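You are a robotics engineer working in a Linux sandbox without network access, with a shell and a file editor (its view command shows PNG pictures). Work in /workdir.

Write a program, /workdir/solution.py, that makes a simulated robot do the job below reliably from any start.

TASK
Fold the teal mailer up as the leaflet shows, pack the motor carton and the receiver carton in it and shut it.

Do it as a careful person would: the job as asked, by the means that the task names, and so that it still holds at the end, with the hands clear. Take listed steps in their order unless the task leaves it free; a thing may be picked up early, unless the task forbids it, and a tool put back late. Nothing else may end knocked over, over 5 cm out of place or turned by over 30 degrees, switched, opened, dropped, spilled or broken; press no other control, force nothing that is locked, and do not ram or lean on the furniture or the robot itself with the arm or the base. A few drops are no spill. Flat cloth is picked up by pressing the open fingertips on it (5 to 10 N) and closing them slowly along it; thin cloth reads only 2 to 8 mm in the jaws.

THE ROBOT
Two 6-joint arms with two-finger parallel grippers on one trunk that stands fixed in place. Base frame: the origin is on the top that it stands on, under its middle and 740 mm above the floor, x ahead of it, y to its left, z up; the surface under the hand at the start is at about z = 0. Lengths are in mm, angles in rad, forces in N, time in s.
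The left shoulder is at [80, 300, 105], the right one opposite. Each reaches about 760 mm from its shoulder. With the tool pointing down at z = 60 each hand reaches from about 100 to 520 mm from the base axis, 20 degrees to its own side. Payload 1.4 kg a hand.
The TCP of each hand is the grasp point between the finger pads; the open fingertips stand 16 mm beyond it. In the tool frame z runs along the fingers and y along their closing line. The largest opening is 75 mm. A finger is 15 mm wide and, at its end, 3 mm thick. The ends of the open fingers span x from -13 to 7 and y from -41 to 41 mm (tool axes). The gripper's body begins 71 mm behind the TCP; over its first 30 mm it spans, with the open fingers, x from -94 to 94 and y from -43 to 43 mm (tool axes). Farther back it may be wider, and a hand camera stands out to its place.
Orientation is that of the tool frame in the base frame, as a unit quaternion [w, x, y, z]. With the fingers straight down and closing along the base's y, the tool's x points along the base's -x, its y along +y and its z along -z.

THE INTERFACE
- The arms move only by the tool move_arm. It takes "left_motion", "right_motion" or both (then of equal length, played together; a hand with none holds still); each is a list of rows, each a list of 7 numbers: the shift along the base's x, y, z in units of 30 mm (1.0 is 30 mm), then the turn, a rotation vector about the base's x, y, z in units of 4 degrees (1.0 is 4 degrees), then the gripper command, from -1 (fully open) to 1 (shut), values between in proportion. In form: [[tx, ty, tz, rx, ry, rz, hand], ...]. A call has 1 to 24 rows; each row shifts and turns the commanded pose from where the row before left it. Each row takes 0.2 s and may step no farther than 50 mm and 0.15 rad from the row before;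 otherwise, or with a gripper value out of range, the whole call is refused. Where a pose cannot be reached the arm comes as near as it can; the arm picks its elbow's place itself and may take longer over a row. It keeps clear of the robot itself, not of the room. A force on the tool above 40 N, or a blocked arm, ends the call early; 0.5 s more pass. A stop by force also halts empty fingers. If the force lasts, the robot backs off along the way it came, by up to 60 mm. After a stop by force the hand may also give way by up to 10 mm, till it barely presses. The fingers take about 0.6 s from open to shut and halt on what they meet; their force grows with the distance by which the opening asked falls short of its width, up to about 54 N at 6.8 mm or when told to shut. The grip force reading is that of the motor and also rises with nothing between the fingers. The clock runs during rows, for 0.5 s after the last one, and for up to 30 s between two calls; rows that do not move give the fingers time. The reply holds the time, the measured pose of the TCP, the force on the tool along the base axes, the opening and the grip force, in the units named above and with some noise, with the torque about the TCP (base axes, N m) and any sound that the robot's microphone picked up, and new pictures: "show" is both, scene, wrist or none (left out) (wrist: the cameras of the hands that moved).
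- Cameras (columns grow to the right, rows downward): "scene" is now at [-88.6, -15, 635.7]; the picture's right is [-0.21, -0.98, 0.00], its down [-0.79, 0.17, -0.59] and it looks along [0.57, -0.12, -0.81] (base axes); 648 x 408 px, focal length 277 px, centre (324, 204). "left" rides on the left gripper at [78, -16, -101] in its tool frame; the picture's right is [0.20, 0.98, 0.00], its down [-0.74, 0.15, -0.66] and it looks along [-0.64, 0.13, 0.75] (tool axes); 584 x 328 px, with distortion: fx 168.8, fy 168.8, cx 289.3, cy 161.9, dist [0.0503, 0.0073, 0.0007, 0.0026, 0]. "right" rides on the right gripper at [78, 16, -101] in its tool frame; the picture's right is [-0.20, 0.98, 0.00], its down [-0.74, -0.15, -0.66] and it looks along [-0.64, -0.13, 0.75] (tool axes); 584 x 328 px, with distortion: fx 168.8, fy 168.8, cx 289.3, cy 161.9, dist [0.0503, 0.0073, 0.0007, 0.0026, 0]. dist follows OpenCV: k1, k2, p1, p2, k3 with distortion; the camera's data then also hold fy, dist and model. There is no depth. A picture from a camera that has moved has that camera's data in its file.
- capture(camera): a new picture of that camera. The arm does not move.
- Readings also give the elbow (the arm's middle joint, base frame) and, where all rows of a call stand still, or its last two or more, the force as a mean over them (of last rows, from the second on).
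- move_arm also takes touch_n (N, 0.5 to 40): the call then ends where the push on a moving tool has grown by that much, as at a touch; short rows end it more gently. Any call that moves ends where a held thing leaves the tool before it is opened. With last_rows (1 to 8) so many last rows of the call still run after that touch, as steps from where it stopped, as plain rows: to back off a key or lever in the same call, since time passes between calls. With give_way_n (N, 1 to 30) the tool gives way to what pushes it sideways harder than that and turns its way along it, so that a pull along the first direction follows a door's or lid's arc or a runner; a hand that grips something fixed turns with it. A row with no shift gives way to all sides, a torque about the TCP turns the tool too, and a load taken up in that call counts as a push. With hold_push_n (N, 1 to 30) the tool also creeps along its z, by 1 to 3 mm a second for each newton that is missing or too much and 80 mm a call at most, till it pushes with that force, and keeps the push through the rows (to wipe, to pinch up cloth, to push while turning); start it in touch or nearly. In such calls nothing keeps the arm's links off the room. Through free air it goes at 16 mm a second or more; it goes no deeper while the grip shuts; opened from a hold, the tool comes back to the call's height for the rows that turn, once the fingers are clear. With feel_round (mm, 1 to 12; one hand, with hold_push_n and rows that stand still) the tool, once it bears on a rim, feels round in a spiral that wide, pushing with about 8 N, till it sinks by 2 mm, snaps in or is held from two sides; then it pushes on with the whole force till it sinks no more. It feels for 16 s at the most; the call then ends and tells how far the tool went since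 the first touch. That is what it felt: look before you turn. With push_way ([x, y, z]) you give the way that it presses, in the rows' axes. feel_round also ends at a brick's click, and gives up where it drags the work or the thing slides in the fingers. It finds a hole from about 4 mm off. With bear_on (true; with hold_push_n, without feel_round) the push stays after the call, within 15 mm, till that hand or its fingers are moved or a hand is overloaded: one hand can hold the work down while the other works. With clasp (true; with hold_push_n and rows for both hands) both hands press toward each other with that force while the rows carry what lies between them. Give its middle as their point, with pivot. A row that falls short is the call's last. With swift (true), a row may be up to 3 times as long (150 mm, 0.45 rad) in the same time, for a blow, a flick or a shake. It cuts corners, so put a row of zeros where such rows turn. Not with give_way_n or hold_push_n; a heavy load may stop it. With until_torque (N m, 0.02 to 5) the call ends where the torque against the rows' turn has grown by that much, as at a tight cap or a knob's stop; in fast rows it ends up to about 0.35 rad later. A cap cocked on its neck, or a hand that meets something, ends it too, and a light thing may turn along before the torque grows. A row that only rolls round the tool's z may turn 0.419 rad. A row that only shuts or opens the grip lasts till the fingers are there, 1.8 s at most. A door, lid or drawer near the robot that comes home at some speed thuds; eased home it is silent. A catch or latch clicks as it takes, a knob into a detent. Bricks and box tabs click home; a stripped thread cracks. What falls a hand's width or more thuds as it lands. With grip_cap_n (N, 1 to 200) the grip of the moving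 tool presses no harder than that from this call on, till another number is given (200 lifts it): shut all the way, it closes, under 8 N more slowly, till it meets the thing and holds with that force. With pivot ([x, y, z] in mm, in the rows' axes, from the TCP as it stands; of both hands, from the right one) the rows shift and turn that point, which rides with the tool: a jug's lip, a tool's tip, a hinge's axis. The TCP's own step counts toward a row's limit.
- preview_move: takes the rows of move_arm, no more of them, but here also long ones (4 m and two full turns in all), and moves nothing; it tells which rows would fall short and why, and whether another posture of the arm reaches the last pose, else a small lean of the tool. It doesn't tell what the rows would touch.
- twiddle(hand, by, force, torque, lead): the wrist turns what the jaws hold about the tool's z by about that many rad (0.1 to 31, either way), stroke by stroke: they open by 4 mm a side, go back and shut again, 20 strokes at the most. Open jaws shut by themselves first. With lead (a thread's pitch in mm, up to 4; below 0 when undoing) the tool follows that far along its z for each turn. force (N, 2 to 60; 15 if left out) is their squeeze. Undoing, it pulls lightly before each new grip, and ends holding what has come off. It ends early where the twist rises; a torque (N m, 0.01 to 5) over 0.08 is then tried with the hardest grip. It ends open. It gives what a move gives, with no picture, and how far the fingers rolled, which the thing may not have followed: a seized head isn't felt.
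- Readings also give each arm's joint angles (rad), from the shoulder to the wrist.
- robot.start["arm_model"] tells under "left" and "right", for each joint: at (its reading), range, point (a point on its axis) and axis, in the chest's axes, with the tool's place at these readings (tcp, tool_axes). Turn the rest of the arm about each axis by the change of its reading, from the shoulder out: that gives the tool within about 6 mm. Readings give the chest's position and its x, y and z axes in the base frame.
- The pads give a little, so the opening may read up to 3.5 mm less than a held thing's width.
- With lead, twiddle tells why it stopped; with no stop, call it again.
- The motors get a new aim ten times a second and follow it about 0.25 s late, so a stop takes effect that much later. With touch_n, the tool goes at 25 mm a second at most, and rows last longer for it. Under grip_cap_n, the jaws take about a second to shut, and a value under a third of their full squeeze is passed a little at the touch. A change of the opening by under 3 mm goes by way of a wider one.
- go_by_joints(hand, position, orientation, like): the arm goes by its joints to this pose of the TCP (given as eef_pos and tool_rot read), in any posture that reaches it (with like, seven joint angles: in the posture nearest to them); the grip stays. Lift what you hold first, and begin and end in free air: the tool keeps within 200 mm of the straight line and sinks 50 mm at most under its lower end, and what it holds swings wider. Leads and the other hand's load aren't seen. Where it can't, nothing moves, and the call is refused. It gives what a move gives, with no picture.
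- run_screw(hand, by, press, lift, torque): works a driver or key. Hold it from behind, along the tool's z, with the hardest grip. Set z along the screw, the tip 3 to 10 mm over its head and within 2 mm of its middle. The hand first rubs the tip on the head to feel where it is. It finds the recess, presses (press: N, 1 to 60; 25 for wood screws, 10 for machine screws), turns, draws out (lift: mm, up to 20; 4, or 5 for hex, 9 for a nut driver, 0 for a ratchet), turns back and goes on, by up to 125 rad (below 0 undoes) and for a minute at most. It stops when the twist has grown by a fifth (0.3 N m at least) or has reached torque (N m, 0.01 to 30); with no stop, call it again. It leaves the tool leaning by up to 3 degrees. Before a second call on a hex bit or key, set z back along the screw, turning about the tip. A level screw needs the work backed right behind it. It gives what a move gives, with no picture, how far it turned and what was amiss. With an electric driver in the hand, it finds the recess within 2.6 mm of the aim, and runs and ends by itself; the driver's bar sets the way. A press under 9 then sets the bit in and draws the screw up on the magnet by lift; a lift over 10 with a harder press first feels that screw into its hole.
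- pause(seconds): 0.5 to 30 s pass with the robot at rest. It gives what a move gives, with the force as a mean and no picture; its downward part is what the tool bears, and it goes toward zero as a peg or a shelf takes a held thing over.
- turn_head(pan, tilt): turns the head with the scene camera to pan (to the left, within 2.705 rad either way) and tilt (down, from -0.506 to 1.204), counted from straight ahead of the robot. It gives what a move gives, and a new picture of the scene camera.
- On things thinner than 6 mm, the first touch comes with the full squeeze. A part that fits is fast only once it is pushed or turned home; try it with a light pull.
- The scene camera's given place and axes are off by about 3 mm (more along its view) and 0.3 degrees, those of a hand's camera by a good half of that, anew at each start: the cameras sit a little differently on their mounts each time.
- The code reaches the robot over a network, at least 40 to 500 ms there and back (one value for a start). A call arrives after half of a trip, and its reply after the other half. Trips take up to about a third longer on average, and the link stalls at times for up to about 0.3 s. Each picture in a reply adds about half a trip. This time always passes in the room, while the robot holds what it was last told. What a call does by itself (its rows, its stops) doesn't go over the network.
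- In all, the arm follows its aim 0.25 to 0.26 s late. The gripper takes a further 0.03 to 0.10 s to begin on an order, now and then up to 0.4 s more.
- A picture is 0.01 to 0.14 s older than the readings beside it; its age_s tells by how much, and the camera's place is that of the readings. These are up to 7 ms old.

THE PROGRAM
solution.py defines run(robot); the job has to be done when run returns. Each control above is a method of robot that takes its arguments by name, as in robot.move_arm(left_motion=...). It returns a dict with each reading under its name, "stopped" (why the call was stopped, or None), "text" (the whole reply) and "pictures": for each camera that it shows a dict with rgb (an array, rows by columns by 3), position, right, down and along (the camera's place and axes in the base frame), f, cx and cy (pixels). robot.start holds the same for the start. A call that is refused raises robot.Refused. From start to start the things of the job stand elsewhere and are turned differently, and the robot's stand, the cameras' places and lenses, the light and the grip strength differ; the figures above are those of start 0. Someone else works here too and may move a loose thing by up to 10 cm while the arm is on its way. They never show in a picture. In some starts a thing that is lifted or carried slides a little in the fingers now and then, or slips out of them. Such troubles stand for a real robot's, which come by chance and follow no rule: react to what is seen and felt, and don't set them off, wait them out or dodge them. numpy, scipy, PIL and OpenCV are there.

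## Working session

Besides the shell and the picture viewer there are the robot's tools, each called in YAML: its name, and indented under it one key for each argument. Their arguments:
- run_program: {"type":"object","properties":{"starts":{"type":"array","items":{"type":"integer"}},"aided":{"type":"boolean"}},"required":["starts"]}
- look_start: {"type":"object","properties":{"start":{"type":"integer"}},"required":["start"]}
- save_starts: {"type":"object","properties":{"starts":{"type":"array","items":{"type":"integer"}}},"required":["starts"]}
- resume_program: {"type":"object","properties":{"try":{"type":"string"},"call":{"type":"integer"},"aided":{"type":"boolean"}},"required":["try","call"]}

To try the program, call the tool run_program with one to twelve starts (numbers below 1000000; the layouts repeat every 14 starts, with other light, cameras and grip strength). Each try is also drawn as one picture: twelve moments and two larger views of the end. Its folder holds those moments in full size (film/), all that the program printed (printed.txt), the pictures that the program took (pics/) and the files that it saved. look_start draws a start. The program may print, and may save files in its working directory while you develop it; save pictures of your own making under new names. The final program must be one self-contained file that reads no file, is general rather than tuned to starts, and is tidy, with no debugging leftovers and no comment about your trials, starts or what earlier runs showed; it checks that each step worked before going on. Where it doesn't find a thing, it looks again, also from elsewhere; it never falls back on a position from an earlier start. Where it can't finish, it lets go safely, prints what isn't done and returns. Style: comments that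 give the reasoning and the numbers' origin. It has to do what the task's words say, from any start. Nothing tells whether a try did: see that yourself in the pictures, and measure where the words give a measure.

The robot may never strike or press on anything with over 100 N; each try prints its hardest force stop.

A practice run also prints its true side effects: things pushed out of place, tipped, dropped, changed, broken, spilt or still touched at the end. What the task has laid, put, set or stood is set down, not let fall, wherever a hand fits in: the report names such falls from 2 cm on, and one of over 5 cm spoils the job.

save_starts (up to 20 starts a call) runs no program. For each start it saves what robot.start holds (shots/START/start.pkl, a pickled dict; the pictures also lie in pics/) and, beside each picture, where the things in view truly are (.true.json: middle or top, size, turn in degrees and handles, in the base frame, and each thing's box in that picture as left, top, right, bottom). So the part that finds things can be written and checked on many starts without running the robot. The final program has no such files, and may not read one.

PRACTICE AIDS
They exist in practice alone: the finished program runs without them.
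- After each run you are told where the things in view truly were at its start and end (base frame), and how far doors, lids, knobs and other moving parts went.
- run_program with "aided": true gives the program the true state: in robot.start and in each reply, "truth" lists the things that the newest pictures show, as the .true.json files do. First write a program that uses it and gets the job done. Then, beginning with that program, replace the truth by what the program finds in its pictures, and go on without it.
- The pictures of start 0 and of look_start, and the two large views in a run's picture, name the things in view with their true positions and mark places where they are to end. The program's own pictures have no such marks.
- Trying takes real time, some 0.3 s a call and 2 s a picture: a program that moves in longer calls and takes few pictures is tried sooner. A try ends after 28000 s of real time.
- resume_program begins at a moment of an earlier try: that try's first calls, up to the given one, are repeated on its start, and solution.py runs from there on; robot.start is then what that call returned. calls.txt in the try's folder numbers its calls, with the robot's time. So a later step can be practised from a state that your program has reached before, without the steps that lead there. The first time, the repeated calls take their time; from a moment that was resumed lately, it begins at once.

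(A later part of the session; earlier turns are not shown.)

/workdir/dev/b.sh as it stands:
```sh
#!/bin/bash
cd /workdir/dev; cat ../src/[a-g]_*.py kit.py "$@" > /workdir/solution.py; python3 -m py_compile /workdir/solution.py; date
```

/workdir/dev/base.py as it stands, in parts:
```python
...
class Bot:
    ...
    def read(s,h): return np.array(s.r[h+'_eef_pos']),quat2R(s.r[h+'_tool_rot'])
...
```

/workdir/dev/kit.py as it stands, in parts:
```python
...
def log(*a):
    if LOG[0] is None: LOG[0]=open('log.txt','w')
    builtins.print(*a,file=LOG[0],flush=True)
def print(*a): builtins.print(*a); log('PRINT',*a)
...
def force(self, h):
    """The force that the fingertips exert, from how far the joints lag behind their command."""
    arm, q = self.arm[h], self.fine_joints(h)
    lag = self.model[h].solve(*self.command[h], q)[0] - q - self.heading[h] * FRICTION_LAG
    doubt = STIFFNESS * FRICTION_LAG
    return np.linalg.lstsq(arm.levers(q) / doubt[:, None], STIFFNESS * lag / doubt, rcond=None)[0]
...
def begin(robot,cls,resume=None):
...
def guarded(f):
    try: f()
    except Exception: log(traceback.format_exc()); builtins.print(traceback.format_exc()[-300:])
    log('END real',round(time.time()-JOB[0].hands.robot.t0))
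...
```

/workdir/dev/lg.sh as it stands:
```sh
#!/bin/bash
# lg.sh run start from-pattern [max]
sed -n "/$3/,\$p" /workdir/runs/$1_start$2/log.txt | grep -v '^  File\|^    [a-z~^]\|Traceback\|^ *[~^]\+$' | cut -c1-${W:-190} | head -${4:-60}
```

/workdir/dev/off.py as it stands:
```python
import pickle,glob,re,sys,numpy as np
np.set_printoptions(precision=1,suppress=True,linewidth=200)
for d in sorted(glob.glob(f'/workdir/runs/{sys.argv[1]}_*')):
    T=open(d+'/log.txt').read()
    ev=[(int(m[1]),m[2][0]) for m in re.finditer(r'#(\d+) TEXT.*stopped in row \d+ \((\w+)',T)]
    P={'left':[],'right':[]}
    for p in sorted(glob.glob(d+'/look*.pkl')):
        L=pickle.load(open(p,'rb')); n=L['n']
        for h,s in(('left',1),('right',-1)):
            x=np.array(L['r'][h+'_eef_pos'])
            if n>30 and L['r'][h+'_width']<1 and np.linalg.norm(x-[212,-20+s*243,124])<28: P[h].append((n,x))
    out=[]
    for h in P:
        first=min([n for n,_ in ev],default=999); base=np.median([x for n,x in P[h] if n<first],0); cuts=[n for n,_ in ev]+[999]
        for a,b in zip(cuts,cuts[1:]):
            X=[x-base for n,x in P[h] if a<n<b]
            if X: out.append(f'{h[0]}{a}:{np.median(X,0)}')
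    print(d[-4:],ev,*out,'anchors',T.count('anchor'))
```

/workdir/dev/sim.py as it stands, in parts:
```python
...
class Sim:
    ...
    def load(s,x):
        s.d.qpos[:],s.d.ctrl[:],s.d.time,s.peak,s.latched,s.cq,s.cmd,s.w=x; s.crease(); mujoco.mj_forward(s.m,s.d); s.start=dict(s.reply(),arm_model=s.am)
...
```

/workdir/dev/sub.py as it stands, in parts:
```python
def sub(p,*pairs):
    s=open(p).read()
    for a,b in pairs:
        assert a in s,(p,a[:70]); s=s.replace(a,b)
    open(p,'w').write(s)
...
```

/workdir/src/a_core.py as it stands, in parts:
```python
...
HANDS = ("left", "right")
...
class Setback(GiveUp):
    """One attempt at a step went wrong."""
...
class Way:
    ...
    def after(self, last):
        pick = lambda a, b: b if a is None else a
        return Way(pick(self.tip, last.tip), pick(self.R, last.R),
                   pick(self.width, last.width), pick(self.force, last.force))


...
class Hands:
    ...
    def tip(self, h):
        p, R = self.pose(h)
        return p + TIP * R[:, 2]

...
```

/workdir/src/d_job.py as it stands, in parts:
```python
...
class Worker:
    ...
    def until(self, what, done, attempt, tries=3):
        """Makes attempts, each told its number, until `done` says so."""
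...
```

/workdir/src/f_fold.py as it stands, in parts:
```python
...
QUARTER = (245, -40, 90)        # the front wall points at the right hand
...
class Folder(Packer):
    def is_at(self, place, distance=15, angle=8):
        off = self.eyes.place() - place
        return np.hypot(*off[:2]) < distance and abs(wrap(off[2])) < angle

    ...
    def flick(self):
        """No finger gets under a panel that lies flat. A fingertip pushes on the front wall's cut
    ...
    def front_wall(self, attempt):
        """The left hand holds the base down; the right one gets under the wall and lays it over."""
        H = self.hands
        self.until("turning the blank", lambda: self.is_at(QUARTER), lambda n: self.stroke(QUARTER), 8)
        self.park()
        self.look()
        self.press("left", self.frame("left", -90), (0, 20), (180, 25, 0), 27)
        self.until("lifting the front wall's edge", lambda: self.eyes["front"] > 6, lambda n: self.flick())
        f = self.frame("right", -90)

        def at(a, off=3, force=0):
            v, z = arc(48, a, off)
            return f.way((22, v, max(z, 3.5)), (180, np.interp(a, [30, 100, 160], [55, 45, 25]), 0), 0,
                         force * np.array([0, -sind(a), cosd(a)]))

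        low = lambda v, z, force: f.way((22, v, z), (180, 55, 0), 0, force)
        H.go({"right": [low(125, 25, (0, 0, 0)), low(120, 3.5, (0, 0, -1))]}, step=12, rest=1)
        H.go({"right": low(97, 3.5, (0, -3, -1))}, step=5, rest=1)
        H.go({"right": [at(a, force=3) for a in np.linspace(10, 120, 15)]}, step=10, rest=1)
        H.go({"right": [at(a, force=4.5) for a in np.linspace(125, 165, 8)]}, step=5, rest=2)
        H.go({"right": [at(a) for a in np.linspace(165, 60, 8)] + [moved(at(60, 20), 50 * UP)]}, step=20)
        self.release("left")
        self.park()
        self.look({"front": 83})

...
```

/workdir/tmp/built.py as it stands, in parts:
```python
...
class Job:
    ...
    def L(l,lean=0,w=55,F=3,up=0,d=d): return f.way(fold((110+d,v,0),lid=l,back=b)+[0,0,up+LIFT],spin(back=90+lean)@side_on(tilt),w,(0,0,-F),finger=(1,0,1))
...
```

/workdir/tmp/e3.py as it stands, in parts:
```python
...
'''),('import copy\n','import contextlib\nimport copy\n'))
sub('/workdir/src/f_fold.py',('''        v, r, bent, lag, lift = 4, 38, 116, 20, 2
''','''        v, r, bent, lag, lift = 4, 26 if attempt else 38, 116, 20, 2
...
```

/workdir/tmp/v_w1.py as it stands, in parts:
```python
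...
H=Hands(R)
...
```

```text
truly, at the start (base frame, mm): teal mailer middle [226.0, -113.0, 2.0], turned 106.0 degrees; motor carton middle [203.0, -392.0, 10.0], turned 64.0 degrees; teal mailer inside top [222.0, -114.0, 3.0], turned 106.0 degrees; receiver carton middle [222.0, 181.0, 9.0], turned -170.0 degrees; scrap tray middle [152.0, -570.0, 11.0], turned 90.0 degrees; new propeller middle [292.0, -585.0, 17.0], turned 90.0 degrees; propeller block middle [292.0, -585.0, 9.0], turned 90.0 degrees; wire guard middle [187.0, -800.0, 93.0], turned 90.0 degrees; cracked propeller middle [187.0, -800.0, 67.0], turned 90.0 degrees; teal mailer right front ear middle [273.0, 6.0, 2.0], turned to -0.0 degrees (shut 90.0, open 0.0); testbed leaflet middle [-87.0, -800.0, 133.0], turned 90.0 degrees; teal mailer right inner wall middle [176.0, 61.0, 2.0], turned to -0.0 degrees (shut 90.0, open 0.0); teal mailer left inner wall middle [277.0, -286.0, 2.0], turned to -0.0 degrees (shut 90.0, open 0.0); teal mailer right wall top middle [185.0, 29.0, 2.0], turned to -0.0 degrees (shut 90.0, open 0.0); teal mailer right outer wall middle [194.0, -3.0, 2.0], turned to -0.0 degrees (shut 90.0, open 0.0); teal mailer left wall top middle [268.0, -255.0, 2.0], turned to -0.0 degrees (shut 90.0, open 0.0)
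truly, at the end (base frame, mm): teal mailer left wall top middle [264.0, 65.0, 63.0], turned to 82.5 degrees (shut 90.0, open 0.0); teal mailer right wall top middle [236.0, -93.0, 63.0], turned to 82.2 degrees (shut 90.0, open 0.0); teal mailer left outer wall middle [264.0, 68.0, 32.0], turned to 89.6 degrees (shut 90.0, open 0.0); teal mailer left inner wall middle [263.0, 61.0, 34.0], turned to 96.8 degrees (shut 90.0, open 0.0); teal mailer right outer wall middle [235.0, -96.0, 32.0], turned to 89.6 degrees (shut 90.0, open 0.0); teal mailer right inner wall middle [237.0, -89.0, 34.0], turned to 97.1 degrees (shut 90.0, open 0.0); teal mailer front wall middle [201.0, -6.0, 32.0], turned to 89.0 degrees (shut 90.0, open 0.0); teal mailer tuck flap middle [204.0, -6.0, 31.0], turned to 87.6 degrees (shut 90.0, open 0.0); teal mailer lid middle [250.0, -14.0, 60.0], turned to 91.9 degrees (shut 90.0, open 0.0); scrap tray middle [152.0, -570.0, 11.0], turned 90.0 degrees; new propeller middle [292.0, -585.0, 17.0], turned 90.0 degrees; propeller block middle [292.0, -585.0, 9.0], turned 90.0 degrees; mailer leaflet middle [-165.0, -98.0, 133.0], turned 88.0 degrees
truly, parts that move: teal mailer right front ear turns from 90 (shut) to 0 (open) degrees: -0 at the start, -19.7 to 162.4 on the way, 89.4 at the end; teal mailer right inner wall turns from 90 (shut) to 0 (open) degrees: -0 at the start, -0 to 109.4 on the way, 97.1 at the end; teal mailer left inner wall turns from 90 (shut) to 0 (open) degrees: -0 at the start, -0 to 109.1 on the way, 96.8 at the end; teal mailer right wall top turns from 90 (shut) to 0 (open) degrees: -0 at the start, -0 to 99.3 on the way, 82.2 at the end; teal mailer right outer wall turns from 90 (shut) to 0 (open) degrees: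 -0 at the start, -0.1 to 90.4 on the way, 89.6 at the end; teal mailer left wall top turns from 90 (shut) to 0 (open) degrees: -0 at the start, -0 to 99.1 on the way, 82.5 at the end; teal mailer left back ear turns from 90 (shut) to 0 (open) degrees: 0 at the start, -38.7 to 171.8 on the way, 89.4 at the end; teal mailer left outer wall turns from 90 (shut) to 0 (open) degrees: -0 at the start, -0.1 to 90.4 on the way, 89.6 at the end
packing the motor carton: the motor carton has moved
DONE

start 3007: the program ran to its end; ended at 794 s after 369 calls; force stops 0; side effects: none; picture: runs/087_start3007/film.png
truly, at the start (base frame, mm): teal mailer middle [190.0, -40.0, 2.0], turned 84.0 degrees; motor carton middle [250.0, -351.0, 10.0], turned -55.0 degrees; teal mailer inside top [186.0, -40.0, 3.0], turned 84.0 degrees; receiver carton middle [37.0, 153.0, 9.0], turned 164.0 degrees; teal mailer left front ear middle [258.0, -149.0, 2.0], turned to -0.0 degrees (shut 90.0, open 0.0); teal mailer right inner wall middle [208.0, 140.0, 2.0], turned to -0.0 degrees (shut 90.0, open 0.0); teal mailer left inner wall middle [172.0, -220.0, 2.0], turned to -0.0 degrees (shut 90.0, open 0.0); teal mailer left wall top middle [176.0, -187.0, 2.0], turned to -0.0 degrees (shut 90.0, open 0.0); teal mailer left outer wall middle [179.0, -154.0, 2.0], turned to -0.0 degrees (shut 90.0, open 0.0); teal mailer right wall top middle [205.0, 107.0, 2.0], turned to -0.0 degrees (shut 90.0, open 0.0); teal mailer right front ear middle [278.0, 53.0, 2.0], turned to -0.0 degrees (shut 90.0, open 0.0); teal mailer front wall middle [269.0, -48.0, 2.0], turned to 0.0 degrees (shut 90.0, open 0.0); teal mailer right outer wall middle [201.0, 73.0, 2.0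], turned to -0.0 degrees (shut 90.0, open 0.0); new propeller middle [242.0, -585.0, 17.0], turned 90.0 degrees; propeller block middle [242.0, -585.0, 9.0], turned 90.0 degrees; teal mailer left back ear middle [103.0, -133.0, 2.0], turned to 0.0 degrees (shut 90.0, open 0.0)
truly, at the end (base frame, mm): teal mailer right wall top middle [230.0, -98.0, 63.0], turned to 83.4 degrees (shut 90.0, open 0.0); teal mailer left wall top middle [260.0, 60.0, 63.0], turned to 82.1 degrees (shut 90.0, open 0.0); teal mailer right outer wall middle [229.0, -101.0, 32.0], turned to 89.6 degrees (shut 90.0, open 0.0); teal mailer left outer wall middle [260.0, 63.0, 32.0], turned to 89.6 degrees (shut 90.0, open 0.0); teal mailer right inner wall middle [230.0, -94.0, 34.0], turned to 95.9 degrees (shut 90.0, open 0.0); teal mailer left inner wall middle [259.0, 56.0, 34.0], turned to 97.1 degrees (shut 90.0, open 0.0); teal mailer front wall middle [196.0, -10.0, 32.0], turned to 89.2 degrees (shut 90.0, open 0.0); teal mailer lid middle [245.0, -19.0, 60.0], turned to 91.6 degrees (shut 90.0, open 0.0); new propeller middle [242.0, -585.0, 17.0], turned 90.0 degrees; propeller block middle [242.0, -585.0, 9.0], turned 90.0 degrees; scrap tray middle [102.0, -570.0, 11.0], turned 90.0 degrees
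truly, parts that move: teal mailer left front ear turns from 90 (shut) to 0 (open) degrees: -0 at the start, -20 to 165.2 on the way, 89.4 at the end; teal mailer right inner wall turns from 90 (shut) to 0 (open) degrees: -0 at the start, -0 to 108.9 on the way, 95.9 at the end; teal mailer left inner wall turns from 90 (shut) to 0 (open) degrees: -0 at the start, -0 to 109.8 on the way, 97.1 at the end; teal mailer left wall top turns from 90 (shut) to 0 (open) degrees: -0 at the start, -0 to 98.9 on the way, 82.1 at the end; teal mailer left outer wall turns from 90 (shut) to 0 (open) degrees: -0 at the start, -0.1 to 90.4 on the way, 89.6 at the end; teal mailer right wall top turns from 90 (shut) to 0 (open) degrees: -0 at the start, -0 to 98.4 on the way, 83.4 at the end; teal mailer right front ear turns from 90 (shut) to 0 (open) degrees: -0 at the start, -20 to 159.6 on the way, 89.4 at the end; teal mailer front wall turns from 90 (shut) to 0 (open) degrees: 0 at the start, 0 to 144.1 on the way, 89.2 at the end
DONE

start 3008: the program ran to its end; ended at 809 s after 370 calls; force stops 0; side effects: none; picture: runs/087_start3008/film.png
truly, at the start (base frame, mm): teal mailer middle [149.0, -77.0, 2.0], turned 98.0 degrees; motor carton middle [210.0, -409.0, 10.0], turned -162.0 degrees; teal mailer inside top [145.0, -77.0, 3.0], turned 98.0 degrees; receiver carton middle [193.0, 229.0, 9.0], turned 131.0 degrees; new propeller middle [192.0, -635.0, 17.0], turned 90.0 degrees; propeller block middle [192.0, -635.0, 9.0], turned 90.0 degrees; scrap tray middle [52.0, -620.0, 11.0], turned 90.0 degrees; teal mailer left inner wall middle [173.0, -256.0, 2.0], turned to -0.0 degrees (shut 90.0, open 0.0); teal mailer left wall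 top middle [168.0, -224.0, 2.0], turned to -0.0 degrees (shut 90.0, open 0.0); wire guard middle [87.0, -850.0, 93.0], turned 90.0 degrees; teal mailer right front ear middle [213.0, 34.0, 2.0], turned to -0.0 degrees (shut 90.0, open 0.0); teal mailer right inner wall middle [125.0, 102.0, 2.0], turned to -0.0 degrees (shut 90.0, open 0.0); teal mailer left outer wall middle [164.0, -190.0, 2.0], turned to -0.0 degrees (shut 90.0, open 0.0); teal mailer right wall top middle [130.0, 70.0, 2.0], turned to -0.0 degrees (shut 90.0, open 0.0); teal mailer left back ear middle [85.0, -188.0, 2.0], turned to 0.0 degrees (shut 90.0, open 0.0); teal mailer right outer wall middle [134.0, 36.0, 2.0], turned to -0.0 degrees (shut 90.0, open 0.0)
truly, at the end (base frame, mm): teal mailer left wall top middle [265.0, 63.0, 63.0], turned to 82.1 degrees (shut 90.0, open 0.0); teal mailer right wall top middle [238.0, -95.0, 63.0], turned to 85.0 degrees (shut 90.0, open 0.0); teal mailer left outer wall middle [265.0, 66.0, 32.0], turned to 89.6 degrees (shut 90.0, open 0.0); teal mailer left inner wall middle [264.0, 59.0, 34.0], turned to 97.1 degrees (shut 90.0, open 0.0); teal mailer right outer wall middle [238.0, -98.0, 32.0], turned to 89.6 degrees (shut 90.0, open 0.0); teal mailer right inner wall middle [239.0, -91.0, 33.0], turned to 94.3 degrees (shut 90.0, open 0.0); teal mailer front wall middle [203.0, -8.0, 32.0], turned to 89.2 degrees (shut 90.0, open 0.0); teal mailer lid middle [252.0, -16.0, 60.0], turned to 91.7 degrees (shut 90.0, open 0.0); teal mailer tuck flap middle [206.0, -8.0, 31.0], turned to 87.8 degrees (shut 90.0, open 0.0); new propeller middle [192.0, -635.0, 17.0], turned 90.0 degrees; propeller block middle [192.0, -635.0, 9.0], turned 90.0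 degrees; scrap tray middle [52.0, -620.0, 11.0], turned 90.0 degrees
truly, parts that move: teal mailer left inner wall turns from 90 (shut) to 0 (open) degrees: -0 at the start, -0 to 108.7 on the way, 97.1 at the end; teal mailer left wall top turns from 90 (shut) to 0 (open) degrees: -0 at the start, -0 to 99.1 on the way, 82.1 at the end; teal mailer right front ear turns from 90 (shut) to 0 (open) degrees: -0 at the start, -18 to 163.6 on the way, 89.4 at the end; teal mailer right inner wall turns from 90 (shut) to 0 (open) degrees: -0 at the start, -0 to 109.6 on the way, 94.3 at the end; teal mailer left outer wall turns from 90 (shut) to 0 (open) degrees: -0 at the start, -0.1 to 90.4 on the way, 89.6 at the end; teal mailer right wall top turns from 90 (shut) to 0 (open) degrees: -0 at the start, -0 to 98.6 on the way, 85 at the end; teal mailer left back ear turns from 90 (shut) to 0 (open) degrees: 0 at the start, -42 to 171.9 on the way, 89.4 at the end; teal mailer right outer wall turns from 90 (shut) to 0 (open) degrees: -0 at the start, -0.2 to 90.4 on the way, 89.6 at the end
DONE

start 3009: the program ran to its end; ended at 217 s after 88 calls; force stops 1, the hardest at 40 N; side effects: none; picture: runs/087_start3009/film.png
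truly, at the start (base frame, mm): teal mailer middle [195.0, -122.0, 2.0], turned 102.0 degrees; motor carton middle [192.0, -415.0, 10.0], turned 43.0 degrees; teal mailer inside top [191.0, -123.0, 3.0], turned 102.0 degrees; receiver carton middle [89.0, 165.0, 9.0], turned 155.0 degrees; new propeller middle [242.0, -585.0, 17.0], turned 90.0 degrees; propeller block middle [242.0, -585.0, 9.0], turned 90.0 degrees; scrap tray middle [102.0, -570.0, 11.0], turned 90.0 degrees; wire guard middle [137.0, -800.0, 93.0], turned 90.0 degrees; cracked propeller middle [137.0, -800.0, 67.0], turned 90.0 degrees; teal mailer left inner wall middle [232.0, -299.0, 2.0], turned to -0.0 degrees (shut 90.0, open 0.0); teal mailer right front ear middle [250.0, -7.0, 2.0], turned to -0.0 degrees (shut 90.0, open 0.0); teal mailer right inner wall middle [157.0, 55.0, 2.0], turned to -0.0 degrees (shut 90.0, open 0.0); testbed leaflet middle [-137.0, -800.0, 133.0], turned 90.0 degrees; teal mailer left wall top middle [225.0, -267.0, 2.0], turned to -0.0 degrees (shut 90.0, open 0.0); teal mailer right wall top middle [164.0, 23.0, 2.0], turned to -0.0 degrees (shut 90.0, open 0.0); teal mailer right outer wall middle [171.0, -10.0, 2.0], turned to -0.0 degrees (shut 90.0, open 0.0)
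truly, at the end (base frame, mm): teal mailer middle [240.0, 53.0, 2.0], turned 12.0 degrees; motor carton middle [192.0, -415.0, 10.0], turned 43.0 degrees; teal mailer inside top [239.0, 57.0, 3.0], turned 12.0 degrees; receiver carton middle [246.0, 341.0, 9.0], turned -177.0 degrees; teal mailer lid middle [209.0, 207.0, 2.0], turned to 0.0 degrees (shut 90.0, open 0.0); teal mailer front wall middle [256.0, -24.0, 2.0], turned to -0.0 degrees (shut 90.0, open 0.0); teal mailer tuck flap middle [194.0, 280.0, 2.0], turned to 0.0 degrees (shut 90.0, open 0.0); teal mailer right lid wing middle [301.0, 226.0, 2.0], turned to 0.2 degrees (shut 90.0, open 0.0); teal mailer right front ear middle [355.0, -3.0, 2.0], turned to 0.4 degrees (shut 90.0, open 0.0); teal mailer back wall middle [224.0, 131.0, 2.0], turned to -0.0 degrees (shut 90.0, open 0.0); teal mailer left lid wing middle [116.0, 188.0, 2.0], turned to 0.3 degrees (shut 90.0, open 0.0); teal mailer left front ear middle [157.0, -44.0, 2.0], turned to 0.2 degrees (shut 90.0, open 0.0); teal mailer right back ear middle [324.0, 150.0, 2.0], turned to 0.5 degrees (shut 90.0, open 0.0); teal mailer left back ear middle [125.0, 109.0, 2.0], turned to 0.4 degrees (shut 90.0, open 0.0); teal mailer right outer wall middle [352.0, 76.0, 2.0], turned to -0.1 degrees (shut 90.0, open 0.0); teal mailer left outer wall middle [128.0, 30.0, 2.0], turned to -0.0 degrees (shut 90.0, open 0.0)
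truly, parts that move: teal mailer left inner wall turns from 90 (shut) to 0 (open) degrees: -0 at the start, -0 to -0 on the way, -0 at the end; teal mailer right front ear turns from 90 (shut) to 0 (open) degrees: -0 at the start, -0 to 0.4 on the way, 0.4 at the end; teal mailer right inner wall turns from 90 (shut) to 0 (open) degrees: -0 at the start, -0 to -0 on the way, 0 at the end; teal mailer left wall top turns from 90 (shut) to 0 (open) degrees: -0 at the start, -0 to 0.1 on the way, 0 at the end; teal mailer right wall top turns from 90 (shut) to 0 (open) degrees: -0 at the start, -0 to 0.1 on the way, 0.1 at the end; teal mailer right outer wall turns from 90 (shut) to 0 (open) degrees: -0 at the start, -0.2 to 0.2 on the way, -0.1 at the end; teal mailer left outer wall turns from 90 (shut) to 0 (open) degrees: -0 at the start, -0 to 0.1 on the way, -0 at the end; teal mailer left back ear turns from 90 (shut) to 0 (open) degrees: 0 at the start, 0 to 0.4 on the way, 0.4 at the end
lifting the front wall's edge: stopped in row 9 (left hand): the force on the tool passed its limit at 40 N (the readings are from after the stop); the commanded pose is now the measured one
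^^^^^^^^^^^^^^^^^^^^^^^^^^^^^^^^^^^^^^^^^^^^^^^^^^^^^^^^^^^^^^^^^^^^
  File "solution.py", line 1769, in new
    fn(s,*a,**k); return old(s,*a,**k)
                         ~~~^^^^^^^^^^
  File "solution.py", line 900, in until
    raise GiveUp(what)
<run_path>.GiveUp: lifting the front wall's edge

start 3010: the program ran to its end; ended at 836 s after 368 calls; force stops 0; side effects: none; picture: runs/087_start3010/film.png
truly, at the start (base frame, mm): teal mailer middle [169.0, -106.0, 2.0], turned 96.0 degrees; motor carton middle [164.0, -414.0, 10.0], turned 34.0 degrees; teal mailer inside top [165.0, -106.0, 3.0], turned 96.0 degrees; receiver carton middle [247.0, 138.0, 9.0], turned -79.0 degrees; new propeller middle [242.0, -585.0, 17.0], turned 90.0 degrees; propeller block middle [242.0, -585.0, 9.0], turned 90.0 degrees; scrap tray middle [102.0, -570.0, 11.0], turned 90.0 degrees; wire guard middle [137.0, -800.0, 93.0], turned 90.0 degrees; cracked propeller middle [137.0, -800.0, 67.0], turned 90.0 degrees; teal mailer right inner wall middle [150.0, 74.0, 2.0], turned to -0.0 degrees (shut 90.0, open 0.0); teal mailer right front ear middle [236.0, 3.0, 2.0], turned to -0.0 degrees (shut 90.0, open 0.0); teal mailer left inner wall middle [187.0, -286.0, 2.0], turned to -0.0 degrees (shut 90.0, open 0.0); teal mailer right wall top middle [153.0, 41.0, 2.0], turned to -0.0 degrees (shut 90.0, open 0.0); testbed leaflet middle [-137.0, -800.0, 133.0], turned 90.0 degrees; teal mailer left wall top middle [184.0, -253.0, 2.0], turned to -0.0 degrees (shut 90.0, open 0.0); teal mailer right outer wall middle [157.0, 7.0, 2.0], turned to -0.0 degrees (shut 90.0, open 0.0)
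truly, at the end (base frame, mm): teal mailer left wall top middle [262.0, 63.0, 63.0], turned to 81.5 degrees (shut 90.0, open 0.0); teal mailer right wall top middle [232.0, -95.0, 63.0], turned to 86.6 degrees (shut 90.0, open 0.0); teal mailer left outer wall middle [262.0, 66.0, 32.0], turned to 89.6 degrees (shut 90.0, open 0.0); teal mailer right outer wall middle [232.0, -98.0, 32.0], turned to 89.5 degrees (shut 90.0, open 0.0); teal mailer left inner wall middle [261.0, 59.0, 34.0], turned to 97.8 degrees (shut 90.0, open 0.0); teal mailer right inner wall middle [233.0, -91.0, 33.0], turned to 92.7 degrees (shut 90.0, open 0.0); teal mailer front wall middle [198.0, -7.0, 32.0], turned to 89.2 degrees (shut 90.0, open 0.0); teal mailer lid middle [247.0, -16.0, 60.0], turned to 91.7 degrees (shut 90.0, open 0.0); new propeller middle [242.0, -585.0, 17.0], turned 90.0 degrees; propeller block middle [242.0, -585.0, 9.0], turned 90.0 degrees; scrap tray middle [102.0, -570.0, 11.0], turned 90.0 degrees; mailer leaflet middle [-181.0, -208.0, 133.0], turned 95.0 degrees
truly, parts that move: teal mailer right inner wall turns from 90 (shut) to 0 (open) degrees: -0 at the start, -0 to 109.6 on the way, 92.7 at the end; teal mailer right front ear turns from 90 (shut) to 0 (open) degrees: -0 at the start, -19.7 to 164.6 on the way, 89.4 at the end; teal mailer left inner wall turns from 90 (shut) to 0 (open) degrees: -0 at the start, -0 to 109.6 on the way, 97.8 at the end; teal mailer right wall top turns from 90 (shut) to 0 (open) degrees: -0 at the start, -0 to 98.9 on the way, 86.6 at the end; teal mailer left wall top turns from 90 (shut) to 0 (open) degrees: -0 at the start, -0 to 99 on the way, 81.5 at the end; teal mailer right outer wall turns from 90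 (shut) to 0 (open) degrees: -0 at the start, -0 to 90.4 on the way, 89.5 at the end; teal mailer left outer wall turns from 90 (shut) to 0 (open) degrees: -0 at the start, -0.1 to 90.4 on the way, 89.6 at the end; teal mailer left front ear turns from 90 (shut) to 0 (open) degrees: -0 at the start, -19.7 to 163.6 on the way, 89.4 at the end
DONE

start 3011: the program ran to its end; ended at 781 s after 370 calls; force stops 0; side effects: none; picture: runs/087_start3011/film.png
truly, at the start (base frame, mm): teal mailer middle [231.0, -61.0, 2.0], turned 87.0 degrees; motor carton middle [257.0, -393.0, 10.0], turned 126.0 degrees; teal mailer inside top [227.0, -60.0, 3.0], turned 87.0 degrees; receiver carton middle [197.0, 214.0, 9.0], turned -83.0 degrees; new propeller middle [242.0, -585.0, 17.0], turned 90.0 degrees; propeller block middle [242.0, -585.0, 9.0], turned 90.0 degrees; scrap tray middle [102.0, -570.0, 11.0], turned 90.0 degrees; teal mailer right inner wall middle [239.0, 120.0, 2.0], turned to -0.0 degrees (shut 90.0, open 0.0); teal mailer right wall top middle [238.0, 87.0, 2.0], turned to -0.0 degrees (shut 90.0, open 0.0); teal mailer right front ear middle [313.0, 37.0, 2.0], turned to -0.0 degrees (shut 90.0, open 0.0); teal mailer left inner wall middle [223.0, -241.0, 2.0], turned to -0.0 degrees (shut 90.0, open 0.0); wire guard middle [137.0, -800.0, 93.0], turned 90.0 degrees; cracked propeller middle [137.0, -800.0, 67.0], turned 90.0 degrees; teal mailer right outer wall middle [236.0, 53.0, 2.0], turned to -0.0 degrees (shut 90.0, open 0.0); teal mailer left wall top middle [224.0, -208.0, 2.0], turned to -0.0 degrees (shut 90.0, open 0.0); teal mailer left outer wall middle [226.0, -175.0, 2.0], turned to -0.0 degrees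 (shut 90.0, open 0.0)
truly, at the end (base frame, mm): teal mailer right wall top middle [235.0, -98.0, 63.0], turned to 82.1 degrees (shut 90.0, open 0.0); teal mailer left wall top middle [262.0, 61.0, 63.0], turned to 84.8 degrees (shut 90.0, open 0.0); teal mailer right outer wall middle [234.0, -101.0, 32.0], turned to 89.6 degrees (shut 90.0, open 0.0); teal mailer left outer wall middle [262.0, 64.0, 32.0], turned to 89.6 degrees (shut 90.0, open 0.0); teal mailer right inner wall middle [235.0, -94.0, 34.0], turned to 97.1 degrees (shut 90.0, open 0.0); teal mailer left inner wall middle [261.0, 57.0, 33.0], turned to 94.5 degrees (shut 90.0, open 0.0); teal mailer front wall middle [200.0, -10.0, 32.0], turned to 89.3 degrees (shut 90.0, open 0.0); teal mailer lid middle [249.0, -19.0, 60.0], turned to 92.2 degrees (shut 90.0, open 0.0); teal mailer tuck flap middle [203.0, -11.0, 31.0], turned to 87.2 degrees (shut 90.0, open 0.0); teal mailer back wall middle [296.0, -27.0, 32.0], turned to 90.6 degrees (shut 90.0, open 0.0); new propeller middle [242.0, -585.0, 17.0], turned 90.0 degrees; propeller block middle [242.0, -585.0, 9.0], turned 90.0 degrees; scrap tray middle [102.0, -570.0, 11.0], turned 90.0 degrees; mailer leaflet middle [-189.0, 23.0, 133.0], turned 95.0 degrees
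truly, parts that move: teal mailer right inner wall turns from 90 (shut) to 0 (open) degrees: -0 at the start, -0 to 108.9 on the way, 97.1 at the end; teal mailer right wall top turns from 90 (shut) to 0 (open) degrees: -0 at the start, -0 to 98.3 on the way, 82.1 at the end; teal mailer right front ear turns from 90 (shut) to 0 (open) degrees: -0 at the start, -22.8 to 162.6 on the way, 89.4 at the end; teal mailer left inner wall turns from 90 (shut) to 0 (open) degrees: -0 at the start, -0 to 109.4 on the way, 94.5 at the end; teal mailer right outer wall turns from 90 (shut) to 0 (open) degrees: -0 at the start, -0 to 90.4 on the way, 89.6 at the end; teal mailer left wall top turns from 90 (shut) to 0 (open) degrees: -0 at the start, -0 to 98.2 on the way, 84.8 at the end; teal mailer left outer wall turns from 90 (shut) to 0 (open) degrees: -0 at the start, -0.1 to 90.4 on the way, 89.6 at the end; teal mailer left back ear turns from 90 (shut) to 0 (open) degrees: 0 at the start, -31.2 to 171.8 on the way, 89.4 at the end
moving the receiver carton aside: a finger has come down on the receiver carton
DONE
```

```bash
cd /workdir; W=230 dev/lg.sh 087 3009 'CAL' 40; sed -n '38,62p' runs/087_start3009/calls.txt | cut -c1-200
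```

```text
CAL True [ 0.1  0.4 -0.2  1.5  1.   0.4 -0.6  2.   0.2  0.1 -0.7] [ 0.5  0.3 -0.1  2.2  0.8  1.7  0.8 -3.9 -1.2 -0.2 -0.5] [-1.   0.5  0.8 -0.  -0.1  0.2] [ 0.9  0.6 -1.2 -0.1  0.1  0. ] [-0.2  1.5 -1.2 -0.  -0.  -0. ]
== #15 t46 real 69 moving the motor carton aside
#16 t46 CARTON motor ([192.0, -415.0, 10.0], 43.0, 0) scene [ 1.4  1.4 -1.2]
== #16 t46 real 74 moving the receiver carton aside
#17 t46 CARTON receiver ([89.0, 165.0, 9.0], 155.0, 0) scene [-0.3 -0.6 -1.1]
#22 t67 CARTON receiver ([188.0, 170.0, 9.0], 158.0, 0) scene [-0.3 -0.9 -0.1]
#24 t70 CARTON receiver ([188.0, 170.0, 9.0], 158.0, 0) left [-1.  -1.  -0.2]
#35 t94 CARTON receiver ([251.0, 288.0, 9.0], -130.0, 0) scene [-1.8 -0.8  0. ]
== #36 t97 real 127 folding the front wall
== #36 t97 real 127 turning the blank
#42 t112 stroke [227. -85. 141.] err [-0.2  0.1  0.1] tilt 0 
#48 t127 stroke [246. -61. 101.] err [-1.2 -0.7  0.3] tilt 0 
#53 t138 stroke [246. -43.  93.] err [-0.9 -0.6 -0.1] tilt 0 
#57 t142 front_wall [246. -43.  93.] err [-0.4 -0.6 -0.1] tilt 0 
== #59 t153 real 206 lifting the front wall's edge
  #61 TEXT ['stopped in row 9 (left hand): the force on the tool passed its limit at 40 N (the readings are from after the stop); the commanded pose is now the measured one']
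PRINT lifting the front wall's edge: stopped in row 9 (left hand): the force on the tool passed its limit at 40 N (the readings are from after the stop); the commanded pose is now the measured one
#74 t178 look_round [245. -39.  93.] err [-0.2 -0.2 -0. ] tilt 0 
#81 t197 flick [245.   6.  97.] err [-0.1 -0.6  0.2] tilt 0 
#88 t216 flick [240.  53. 102.] err [ 0.1 -0.7 -0.4] tilt 0 
<run_path>.GiveUp: lifting the front wall's edge

END real 285
38 102.4 s move_arm
39 108.3 s move_arm
40 109.9 s move_arm
41 111.8 s move_arm
42 112.3 s capture
43 115.9 s move_arm
44 117.8 s move_arm
45 123.7 s move_arm
46 124.9 s move_arm
47 126.8 s move_arm
48 127.3 s capture
49 131.3 s move_arm
50 133.3 s move_arm
51 135.7 s move_arm
52 137.7 s move_arm
53 138.2 s capture
54 142.0 s move_arm
55 142.4 s capture
56 143.1 s capture
57 143.9 s capture
58 150.0 s move_arm
59 152.9 s move_arm
60 155.7 s move_arm
61 158.3 s move_arm
62 160.1 s move_arm
```

```bash
cd /workdir; python3 dev/off.py 087; grep -a 'WRONG\|PRINT' runs/087_*/log.txt | grep -v 3009 | cut -c14-160; grep -a 'packed' runs/087_*/log.txt | grep -v None | awk '{printf "%s %s %s; ", substr($1,15,4),$3,$4} END {print ""}' | cut -c1-1500; grep -a 'leave_tray' runs/087_*/log.txt | awk '{m=""; for(i=1;i<=NF;i++) if($i ~ /^[MR]\(/) m=m" "$i; if (m ~ /R/) print substr($1,15,4), m}'
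```

```text
3000 [(318, 'r')] l318:[-1.5 -0.8 -0.3] r318:[ 0.  -0.4  0.5] anchors 2
3001 [(323, 'r')] l323:[-0.8  1.2  0.7] r323:[ 0.5  0.  -1.5] anchors 2
3002 [(212, 'r'), (320, 'l'), (341, 'r')] l212:[ 1.1  0.7 -1. ] l320:[1.7 0.1 0.3] l341:[ 2.8  0.1 -0.3] r212:[2.2 0.5 0.6] r320:[ 0.2 -0.1 -1. ] r341:[ 0.2  0.  -0.2] anchors 6
3003 [] anchors 0
3004 [(314, 'l')] l314:[0.8 1.3 0.1] r314:[-1.   0.1  1. ] anchors 2
3005 [(209, 'r'), (317, 'l')] l209:[-1.2  0.3  0. ] l317:[-0.8 -1.   0.1] r209:[ 0.  -0.7  0.2] r317:[-0.4 -1.2 -0.3] anchors 4
3006 [(351, 'r')] l351:[-0.9 -0.7 -0.4] r351:[-0.4 -0.7  1.9] anchors 2
3007 [(317, 'l')] l317:[ 0.4 -0.8  0. ] r317:[ 0.2 -0.5 -0.8] anchors 2
3008 [] anchors 0
3009 [(61, 'l')] l61:[  1.    9.7 -10. ] r61:[ 0.2  6.4 -0.4] anchors 0
3010 [] anchors 0
3011 [] anchors 0
t3003/log.txt:   WRONG front
t3006/log.txt:   WRONG Lbe
t3006/log.txt:PRINT packing the motor carton: the motor carton has moved
t3007/log.txt:   WRONG Lbe
t3010/log.txt:   WRONG Lbe
t3011/log.txt:PRINT moving the receiver carton aside: a finger has come down on the receiver carton
t3011/log.txt:   WRONG Lbe
3000 motor -22.9; 3000 receiver 25.6; 3000 motor -35.5; 3000 receiver 25.7; 3001 motor -27.2; 3001 receiver 23.5; 3001 motor -35.1; 3001 receiver 23.5; 3002 motor -24.6; 3002 receiver 23.3; 3002 motor -34.1; 3002 receiver 23.3; 3003 motor -28.7; 3003 receiver 24.0; 3003 motor -34.8; 3003 receiver 24.0; 3004 motor -28.8; 3004 receiver 24.2; 3004 motor -32.7; 3004 receiver 24.2; 3005 motor -25.3; 3005 receiver 23.2; 3005 motor -34.1; 3005 receiver 23.1; 3006 motor -27.0; 3006 receiver 22.8; 3006 motor -36.6; 3006 receiver 22.8; 3007 motor -28.6; 3007 receiver 22.3; 3007 motor -34.6; 3007 receiver 23.0; 3008 motor -25.8; 3008 receiver 23.5; 3008 motor -37.8; 3008 motor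 -37.7; 3008 motor -31.0; 3008 receiver 22.6; 3010 motor -28.5; 3010 receiver 25.6; 3010 motor -32.4; 3010 receiver 25.5; 3011 motor -27.8; 3011 receiver 26.0; 3011 motor -34.0; 3011 receiver 26.0; 
3000  M(3,-35,13,-1) R(1,26,12,1)
3001  M(4,-35,13,4) R(3,24,12,3)
3002  M(4,-35,13,3) R(1,24,12,1)
3003  M(0,-35,13,2) R(0,25,12,0)
3004  M(2,-33,13,4) R(1,25,12,1)
3005  M(3,-35,13,2) R(0,23,12,2)
3006  M(5,-37,13,-1) R(0,24,12,-1)
3007  M(1,-35,13,-1) R(2,24,12,2)
3008  M(0,-38,13,5) R(1,24,12,3)
3008  M(2,-31,13,2) R(1,24,12,3)
3010  M(-1,-34,13,0) R(-1,26,12,1)
3011  M(3,-35,13,1) R(-2,25,12,1)
```

```bash
cd /workdir; cat > dev/fo.py <<'E'
import pickle,glob,re,sys,numpy as np
np.set_printoptions(precision=0,suppress=True,linewidth=200)
for run in sys.argv[1:]:
  for d in sorted(glob.glob(f'/workdir/runs/{run}_*')):
    T=open(d+'/log.txt').read(); out=[]
    for m in re.finditer(r'#(\d+) t\d+ flick.*',T):
        try: L=pickle.load(open(f'{d}/look{int(m[1]):03d}.pkl','rb'))['r']
        except Exception: continue
        F=np.array(L['left_contact_force']); out.append(f"{F} |{np.linalg.norm(F):.0f}| {re.findall(r'front=(-?[0-9]+)',m[0])} {re.findall(r'flick (.*?) err',m[0])[0]}")
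    b=re.findall(r'front_wall (\[.*?\])',T)
    print(d[-9:],b[:1],*out)
E
python3 dev/fo.py 073 087; grep -al 'passed its limit' runs/0[5-8]*/log.txt runs/0[5-8]*/printed.txt | head -20; grep -ah 'passed its limit' runs/0[5-8]*/printed.txt | cut -c1-110 | sort | uniq -c
```

```text
_start114 ['[238. -39.  96.]'] [ 0. -0. 28.] |28| ['11'] [238. -38.  96.]
_start115 ['[242. -41.  94.]'] [-1.  1. 28.] |28| ['11'] [242. -41.  94.]
_start116 ['[250. -45.  94.]'] [-1.  0. 27.] |27| ['9'] [250. -44.  94.]
_start117 ['[236. -41.  98.]'] [-0.  1. 27.] |27| ['12'] [236. -41.  98.]
_start118 ['[246. -40.  93.]'] [ 1. -0. 29.] |29| ['10'] [246. -40.  93.]
_start119 ['[241. -43.  94.]'] [-1.  1. 28.] |29| ['9'] [241. -42.  94.]
_start120 ['[247. -47.  95.]'] [ 1. -1. 27.] |27| ['6'] [247. -47.  95.] [ 1.  0. 28.] |28| ['18'] [247. -46.  96.]
_start121 ['[242. -44.  96.]'] [-0.  2. 28.] |28| ['10'] [242. -43.  96.]
_start122 ['[246. -43.  92.]'] [-1. -0. 28.] |28| ['9'] [246. -43.  92.]
_start123 ['[245. -42.  94.]'] [-1.  2. 29.] |29| ['9'] [245. -42.  94.]
_start124 ['[241. -45.  96.]'] [ 0.  1. 28.] |29| ['11'] [241. -45.  96.]
_start125 ['[246. -46.  98.]'] [-0.  0. 28.] |28| ['11'] [246. -46.  98.]
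start3000 ['[246. -43.  92.]'] [-0.  0. 27.] |27| ['10'] [246. -41.  92.]
start3001 ['[241. -45.  96.]'] [ 0.  1. 29.] |29| ['10'] [241. -45.  96.]
start3002 ['[246. -41.  93.]'] [ 0.  1. 28.] |28| ['11'] [246. -41.  94.]
start3003 ['[240. -42.  95.]'] [ 2.  1. 29.] |29| ['9'] [240. -42.  95.]
start3004 ['[243. -54.  97.]'] [ 1.  0. 26.] |26| ['9'] [243. -53.  97.]
start3005 ['[243. -45.  95.]'] [ 1.  0. 28.] |28| ['11'] [243. -44.  95.]
start3006 ['[252. -50.  97.]'] [-1.  2. 28.] |28| ['9'] [252. -50.  97.]
start3007 ['[240. -46.  97.]'] [ 2.  1. 28.] |28| ['8'] [240. -46.  97.]
start3008 ['[242. -44.  95.]'] [ 1. -0. 28.] |28| ['11'] [243. -43.  95.]
start3009 ['[246. -43.  93.]'] [ 0. -0. -0.] |1| [] [245.   6.  97.] [ 0. -0. -2.] |2| [] [240.  53. 102.]
start3010 ['[247. -42.  94.]'] [ 1.  1. 27.] |27| ['7'] [247. -42.  94.]
start3011 ['[241. -41.  95.]'] [ 1.  0. 27.] |27| ['11'] [241. -40.  95.]
runs/087_start3009/log.txt
runs/080_start2001/printed.txt
runs/087_start3009/printed.txt
      1 folding the right side: stopped in row 4 (right hand): the force on the tool passed its limit at 40 N (the rea
      1 lifting the front wall's edge: stopped in row 9 (left hand): the force on the tool passed its limit at 40 N (t
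```

```bash
cd /workdir; python3 - <<'E'
import sys; sys.path.insert(0,'/workdir/dev')
from sub import *
sub('/workdir/src/f_fold.py',
('''        self.until("lifting the front wall's edge", lambda: self.eyes["front"] > 6, lambda n: self.flick())
''','''        for _ in range(3):
            if self.eyes["front"] <= 6 and self.is_at(QUARTER, 25, 12):
                self.flick()
        if self.eyes["front"] <= 6:
            raise Setback("the front wall's edge has not come up")
'''))
E
cat > dev/s4.py <<'E'
def fo(s,r,moves,*a,**k):
    f=[f for f in inspect.stack()[2:5] if f.function not in('new','go')][0]
    if f.function in ('press','flick','front_wall'): log(f'   #{s.robot.n} {f.function}',*[(h[0],s.tip(h),np.array(s.reading[h+'_contact_force']),s.force(h)) for h in HANDS])
after(Hands,'go',fo)
def run(robot):
    J=begin(robot,Folder,('087_start3009',59)); e=J.eyes; H=J.hands
    log(H.reading['left_contact_force'],robot.start['left_contact_force'],H.tip('left'),H.force('left'))
    def first(n):
        if n: return J.front_wall(n)
        J.flick(); raise Setback('forced')
    guarded(lambda:J.until("folding the front wall", lambda: e["front"] > 70, first))
E
dev/b.sh s4.py
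```

```text
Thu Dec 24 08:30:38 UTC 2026
```

resume_program:
  try: "087_start3009"
  call: 59
  aided: true

```text
start 3009: the program ran to its end; ended at 233 s after 36 calls; force stops 0; side effects: none; picture: runs/088_start3009/film.png
truly, at the start (base frame, mm): teal mailer middle [195.0, -122.0, 2.0], turned 102.0 degrees; motor carton middle [192.0, -415.0, 10.0], turned 43.0 degrees; teal mailer inside top [191.0, -123.0, 3.0], turned 102.0 degrees; receiver carton middle [89.0, 165.0, 9.0], turned 155.0 degrees; new propeller middle [242.0, -585.0, 17.0], turned 90.0 degrees; propeller block middle [242.0, -585.0, 9.0], turned 90.0 degrees; scrap tray middle [102.0, -570.0, 11.0], turned 90.0 degrees; wire guard middle [137.0, -800.0, 93.0], turned 90.0 degrees; cracked propeller middle [137.0, -800.0, 67.0], turned 90.0 degrees; teal mailer left inner wall middle [232.0, -299.0, 2.0], turned to -0.0 degrees (shut 90.0, open 0.0); teal mailer right front ear middle [250.0, -7.0, 2.0], turned to -0.0 degrees (shut 90.0, open 0.0); teal mailer right inner wall middle [157.0, 55.0, 2.0], turned to -0.0 degrees (shut 90.0, open 0.0); testbed leaflet middle [-137.0, -800.0, 133.0], turned 90.0 degrees; teal mailer left wall top middle [225.0, -267.0, 2.0], turned to -0.0 degrees (shut 90.0, open 0.0); teal mailer right wall top middle [164.0, 23.0, 2.0], turned to -0.0 degrees (shut 90.0, open 0.0); teal mailer right outer wall middle [171.0, -10.0, 2.0], turned to -0.0 degrees (shut 90.0, open 0.0)
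truly, at the end (base frame, mm): teal mailer middle [246.0, -42.0, 2.0], turned 3.0 degrees; motor carton middle [192.0, -415.0, 10.0], turned 43.0 degrees; teal mailer inside top [246.0, -38.0, 3.0], turned 3.0 degrees; receiver carton middle [251.0, 288.0, 9.0], turned -130.0 degrees; teal mailer tuck flap middle [234.0, 189.0, 2.0], turned to -0.0 degrees (shut 90.0, open 0.0); teal mailer lid middle [238.0, 115.0, 2.0], turned to 0.0 degrees (shut 90.0, open 0.0); teal mailer left lid wing middle [144.0, 110.0, 2.0], turned to 0.3 degrees (shut 90.0, open 0.0); teal mailer front wall middle [249.0, -97.0, 31.0], turned to 78.1 degrees (shut 90.0, open 0.0); teal mailer left front ear middle [148.0, -105.0, 29.0], turned to -8.4 degrees (shut 90.0, open 0.0); teal mailer right lid wing middle [332.0, 120.0, 2.0], turned to 0.2 degrees (shut 90.0, open 0.0); teal mailer back wall middle [242.0, 38.0, 2.0], turned to 0.1 degrees (shut 90.0, open 0.0); teal mailer right front ear middle [350.0, -95.0, 29.0], turned to -8.4 degrees (shut 90.0, open 0.0); teal mailer left back ear middle [141.0, 31.0, 2.0], turned to 0.4 degrees (shut 90.0, open 0.0); teal mailer right back ear middle [343.0, 41.0, 2.0], turned to 0.4 degrees (shut 90.0, open 0.0); teal mailer left outer wall middle [132.0, -48.0, 2.0], turned to 0.0 degrees (shut 90.0, open 0.0); teal mailer left wall top middle [98.0, -49.0, 2.0], turned to 0.0 degrees (shut 90.0, open 0.0)
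truly, parts that move: teal mailer left inner wall turns from 90 (shut) to 0 (open) degrees: -0 at the start, -0 to -0 on the way, -0 at the end; teal mailer right front ear turns from 90 (shut) to 0 (open) degrees: -0 at the start, -21.3 to 0.4 on the way, -8.4 at the end; teal mailer right inner wall turns from 90 (shut) to 0 (open) degrees: -0 at the start, -0 to -0 on the way, 0 at the end; teal mailer left wall top turns from 90 (shut) to 0 (open) degrees: -0 at the start, -0 to 0.1 on the way, 0 at the end; teal mailer right wall top turns from 90 (shut) to 0 (open) degrees: -0 at the start, -0 to 0.1 on the way, 0.1 at the end; teal mailer right outer wall turns from 90 (shut) to 0 (open) degrees: -0 at the start, -0 to 0.2 on the way, 0.1 at the end; teal mailer left outer wall turns from 90 (shut) to 0 (open) degrees: -0 at the start, -0 to -0 on the way, 0 at the end; teal mailer left back ear turns from 90 (shut) to 0 (open) degrees: 0 at the start, 0 to 0.4 on the way, 0.4 at the end
folding the front wall: forced
```

```bash
cd /workdir; sed 's/array//g' runs/088_start3009/log.txt | cut -c1-230 | head -40
```

```text
[0.2, 0.7, 26.3] [0.2, 0.7, 26.3] [236.5 -16.2  -5.9] [  0.3   1.9 -23.3]
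== #59 t153 real 0 folding the front wall
   #60 flick ('l', ([236.5, -16.2,  -5.9]), ([-0.8,  0.8, 28.3]), ([  0.3,   1.9, -23.3])) ('r', ([ 271.8, -165.3,    8.4]), ([3.3, 0.4, 1.1]), ([-0.1,  0.3, -0.6]))
   #61 flick ('l', ([236.5, -16.1,  -5.9]), ([-0.1,  1.4, 27.9]), ([  0.3,   1.9, -23.2])) ('r', ([ 272.4, -149.6,   -1.8]), ([ -1. , -14.1,   2.3]), ([-0.4, 13.5, -2.5]))
   #62 flick ('l', ([236.4, -15.9,  -5.9]), ([-0.6,  1.6, 26.9]), ([  0.3,   1.8, -23.3])) ('r', ([ 272.3, -141.8,   27.4]), ([  0.3, -14.4,  -1.2]), ([-0.6, 12.9, -1.1]))
   #63 flick ('l', ([236.4, -15.8,  -5.9]), ([ 1.4,  2. , 27.5]), ([  0.3,   1.8, -23.4])) ('r', ([ 271.4, -169.8,   22.7]), ([ 3.6,  2.5, -0.5]), ([0.1, 0.5, 1.2]))
   #64 flick ('l', ([236.4, -15.8,  -5.9]), ([-0.5,  0.2, 27.5]), ([  0.3,   1.8, -23.4])) ('r', ([ 274.5, -176.8,   29.3]), ([-2.3,  2.5, -1.1]), ([ 0.2, -0.9,  0.9]))
#66 t168 flick [246. -43.  93.] err [-0.6 -0.4 -0.1] tilt 0 front=10(-0)
PRINT folding the front wall: forced
#79 t191 look_round [246. -42.  93.] err [-0.5 -0.3  0. ] tilt 0 
== #79 t191 real 43 turning the blank
#83 t196 front_wall [246. -42.  93.] err [-0.6 -0.3  0. ] tilt 0 
   #84 press ('l', ([242.7, -23.1,  11. ]), ([-0.9,  0.3,  2.8]), ([0.4, 1.2, 1.9])) ('r', ([ 214.6, -255.2,  110.8]), ([ 2.5, -1.4,  1.3]), ([-0.1,  0.5, -1.4]))
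   #85 press ('l', ([237.7, -15.4,  -6. ]), ([ 1. ,  0.2, 28.9]), ([  0.3,   1.9, -23.1])) ('r', ([ 214.4, -255.3,  110.7]), ([ 2.6, -0.3,  0.3]), ([ 0.1,  0.3, -0.7]))
   #86 front_wall ('l', ([237.6, -15.4,  -6. ]), ([-0.2, -0.4, 27.5]), ([  0.3,   1.8, -23.3])) ('r', ([ 272.7, -162. ,    0.1]), ([ 1.2, -1. ,  2.7]), ([-0.2,  0. , -0.2]))
   #87 front_wall ('l', ([237.6, -15.4,  -6. ]), ([ 0. , -1.2, 27.7]), ([  0.3,   1.8, -23.3])) ('r', ([ 271.7, -139.1,    1. ]), ([ 3.4, -5.4, -1.6]), ([-0.5,  3.9, -1.1]))
   #88 front_wall ('l', ([237.6, -15.4,  -6. ]), ([-0.5, -0.3, 28.9]), ([  0.3,   1.8, -23.3])) ('r', ([268.8, -70.2,  43.1]), ([-1.8, -4.5, -0.7]), ([-0.1,  3.3, -1.4]))
   #89 front_wall ('l', ([237.5, -15.4,  -6. ]), ([ 0.4, -0.5, 28.4]), ([  0.3,   1.8, -23.3])) ('r', ([267. , -50.9,  26.4]), ([ 1.9, -5.8, 12.5]), ([ -0.6,   7. , -12.9]))
   #90 front_wall ('l', ([237.5, -15.4,  -6. ]), ([ 0.4,  0.2, 27.4]), ([  0.2,   1.8, -23.5])) ('r', ([ 271.9, -131.6,   82.9]), ([-0.1,  1.2, -2.8]), ([ 0.3,  0.6, -0.2]))
#95 t230 front_wall [246. -42.  93.] err [-0.3 -0.2  0. ] tilt 0 front=78(+0) Lfe=-8(+1) Rfe=-8(+4)
END real 86
```

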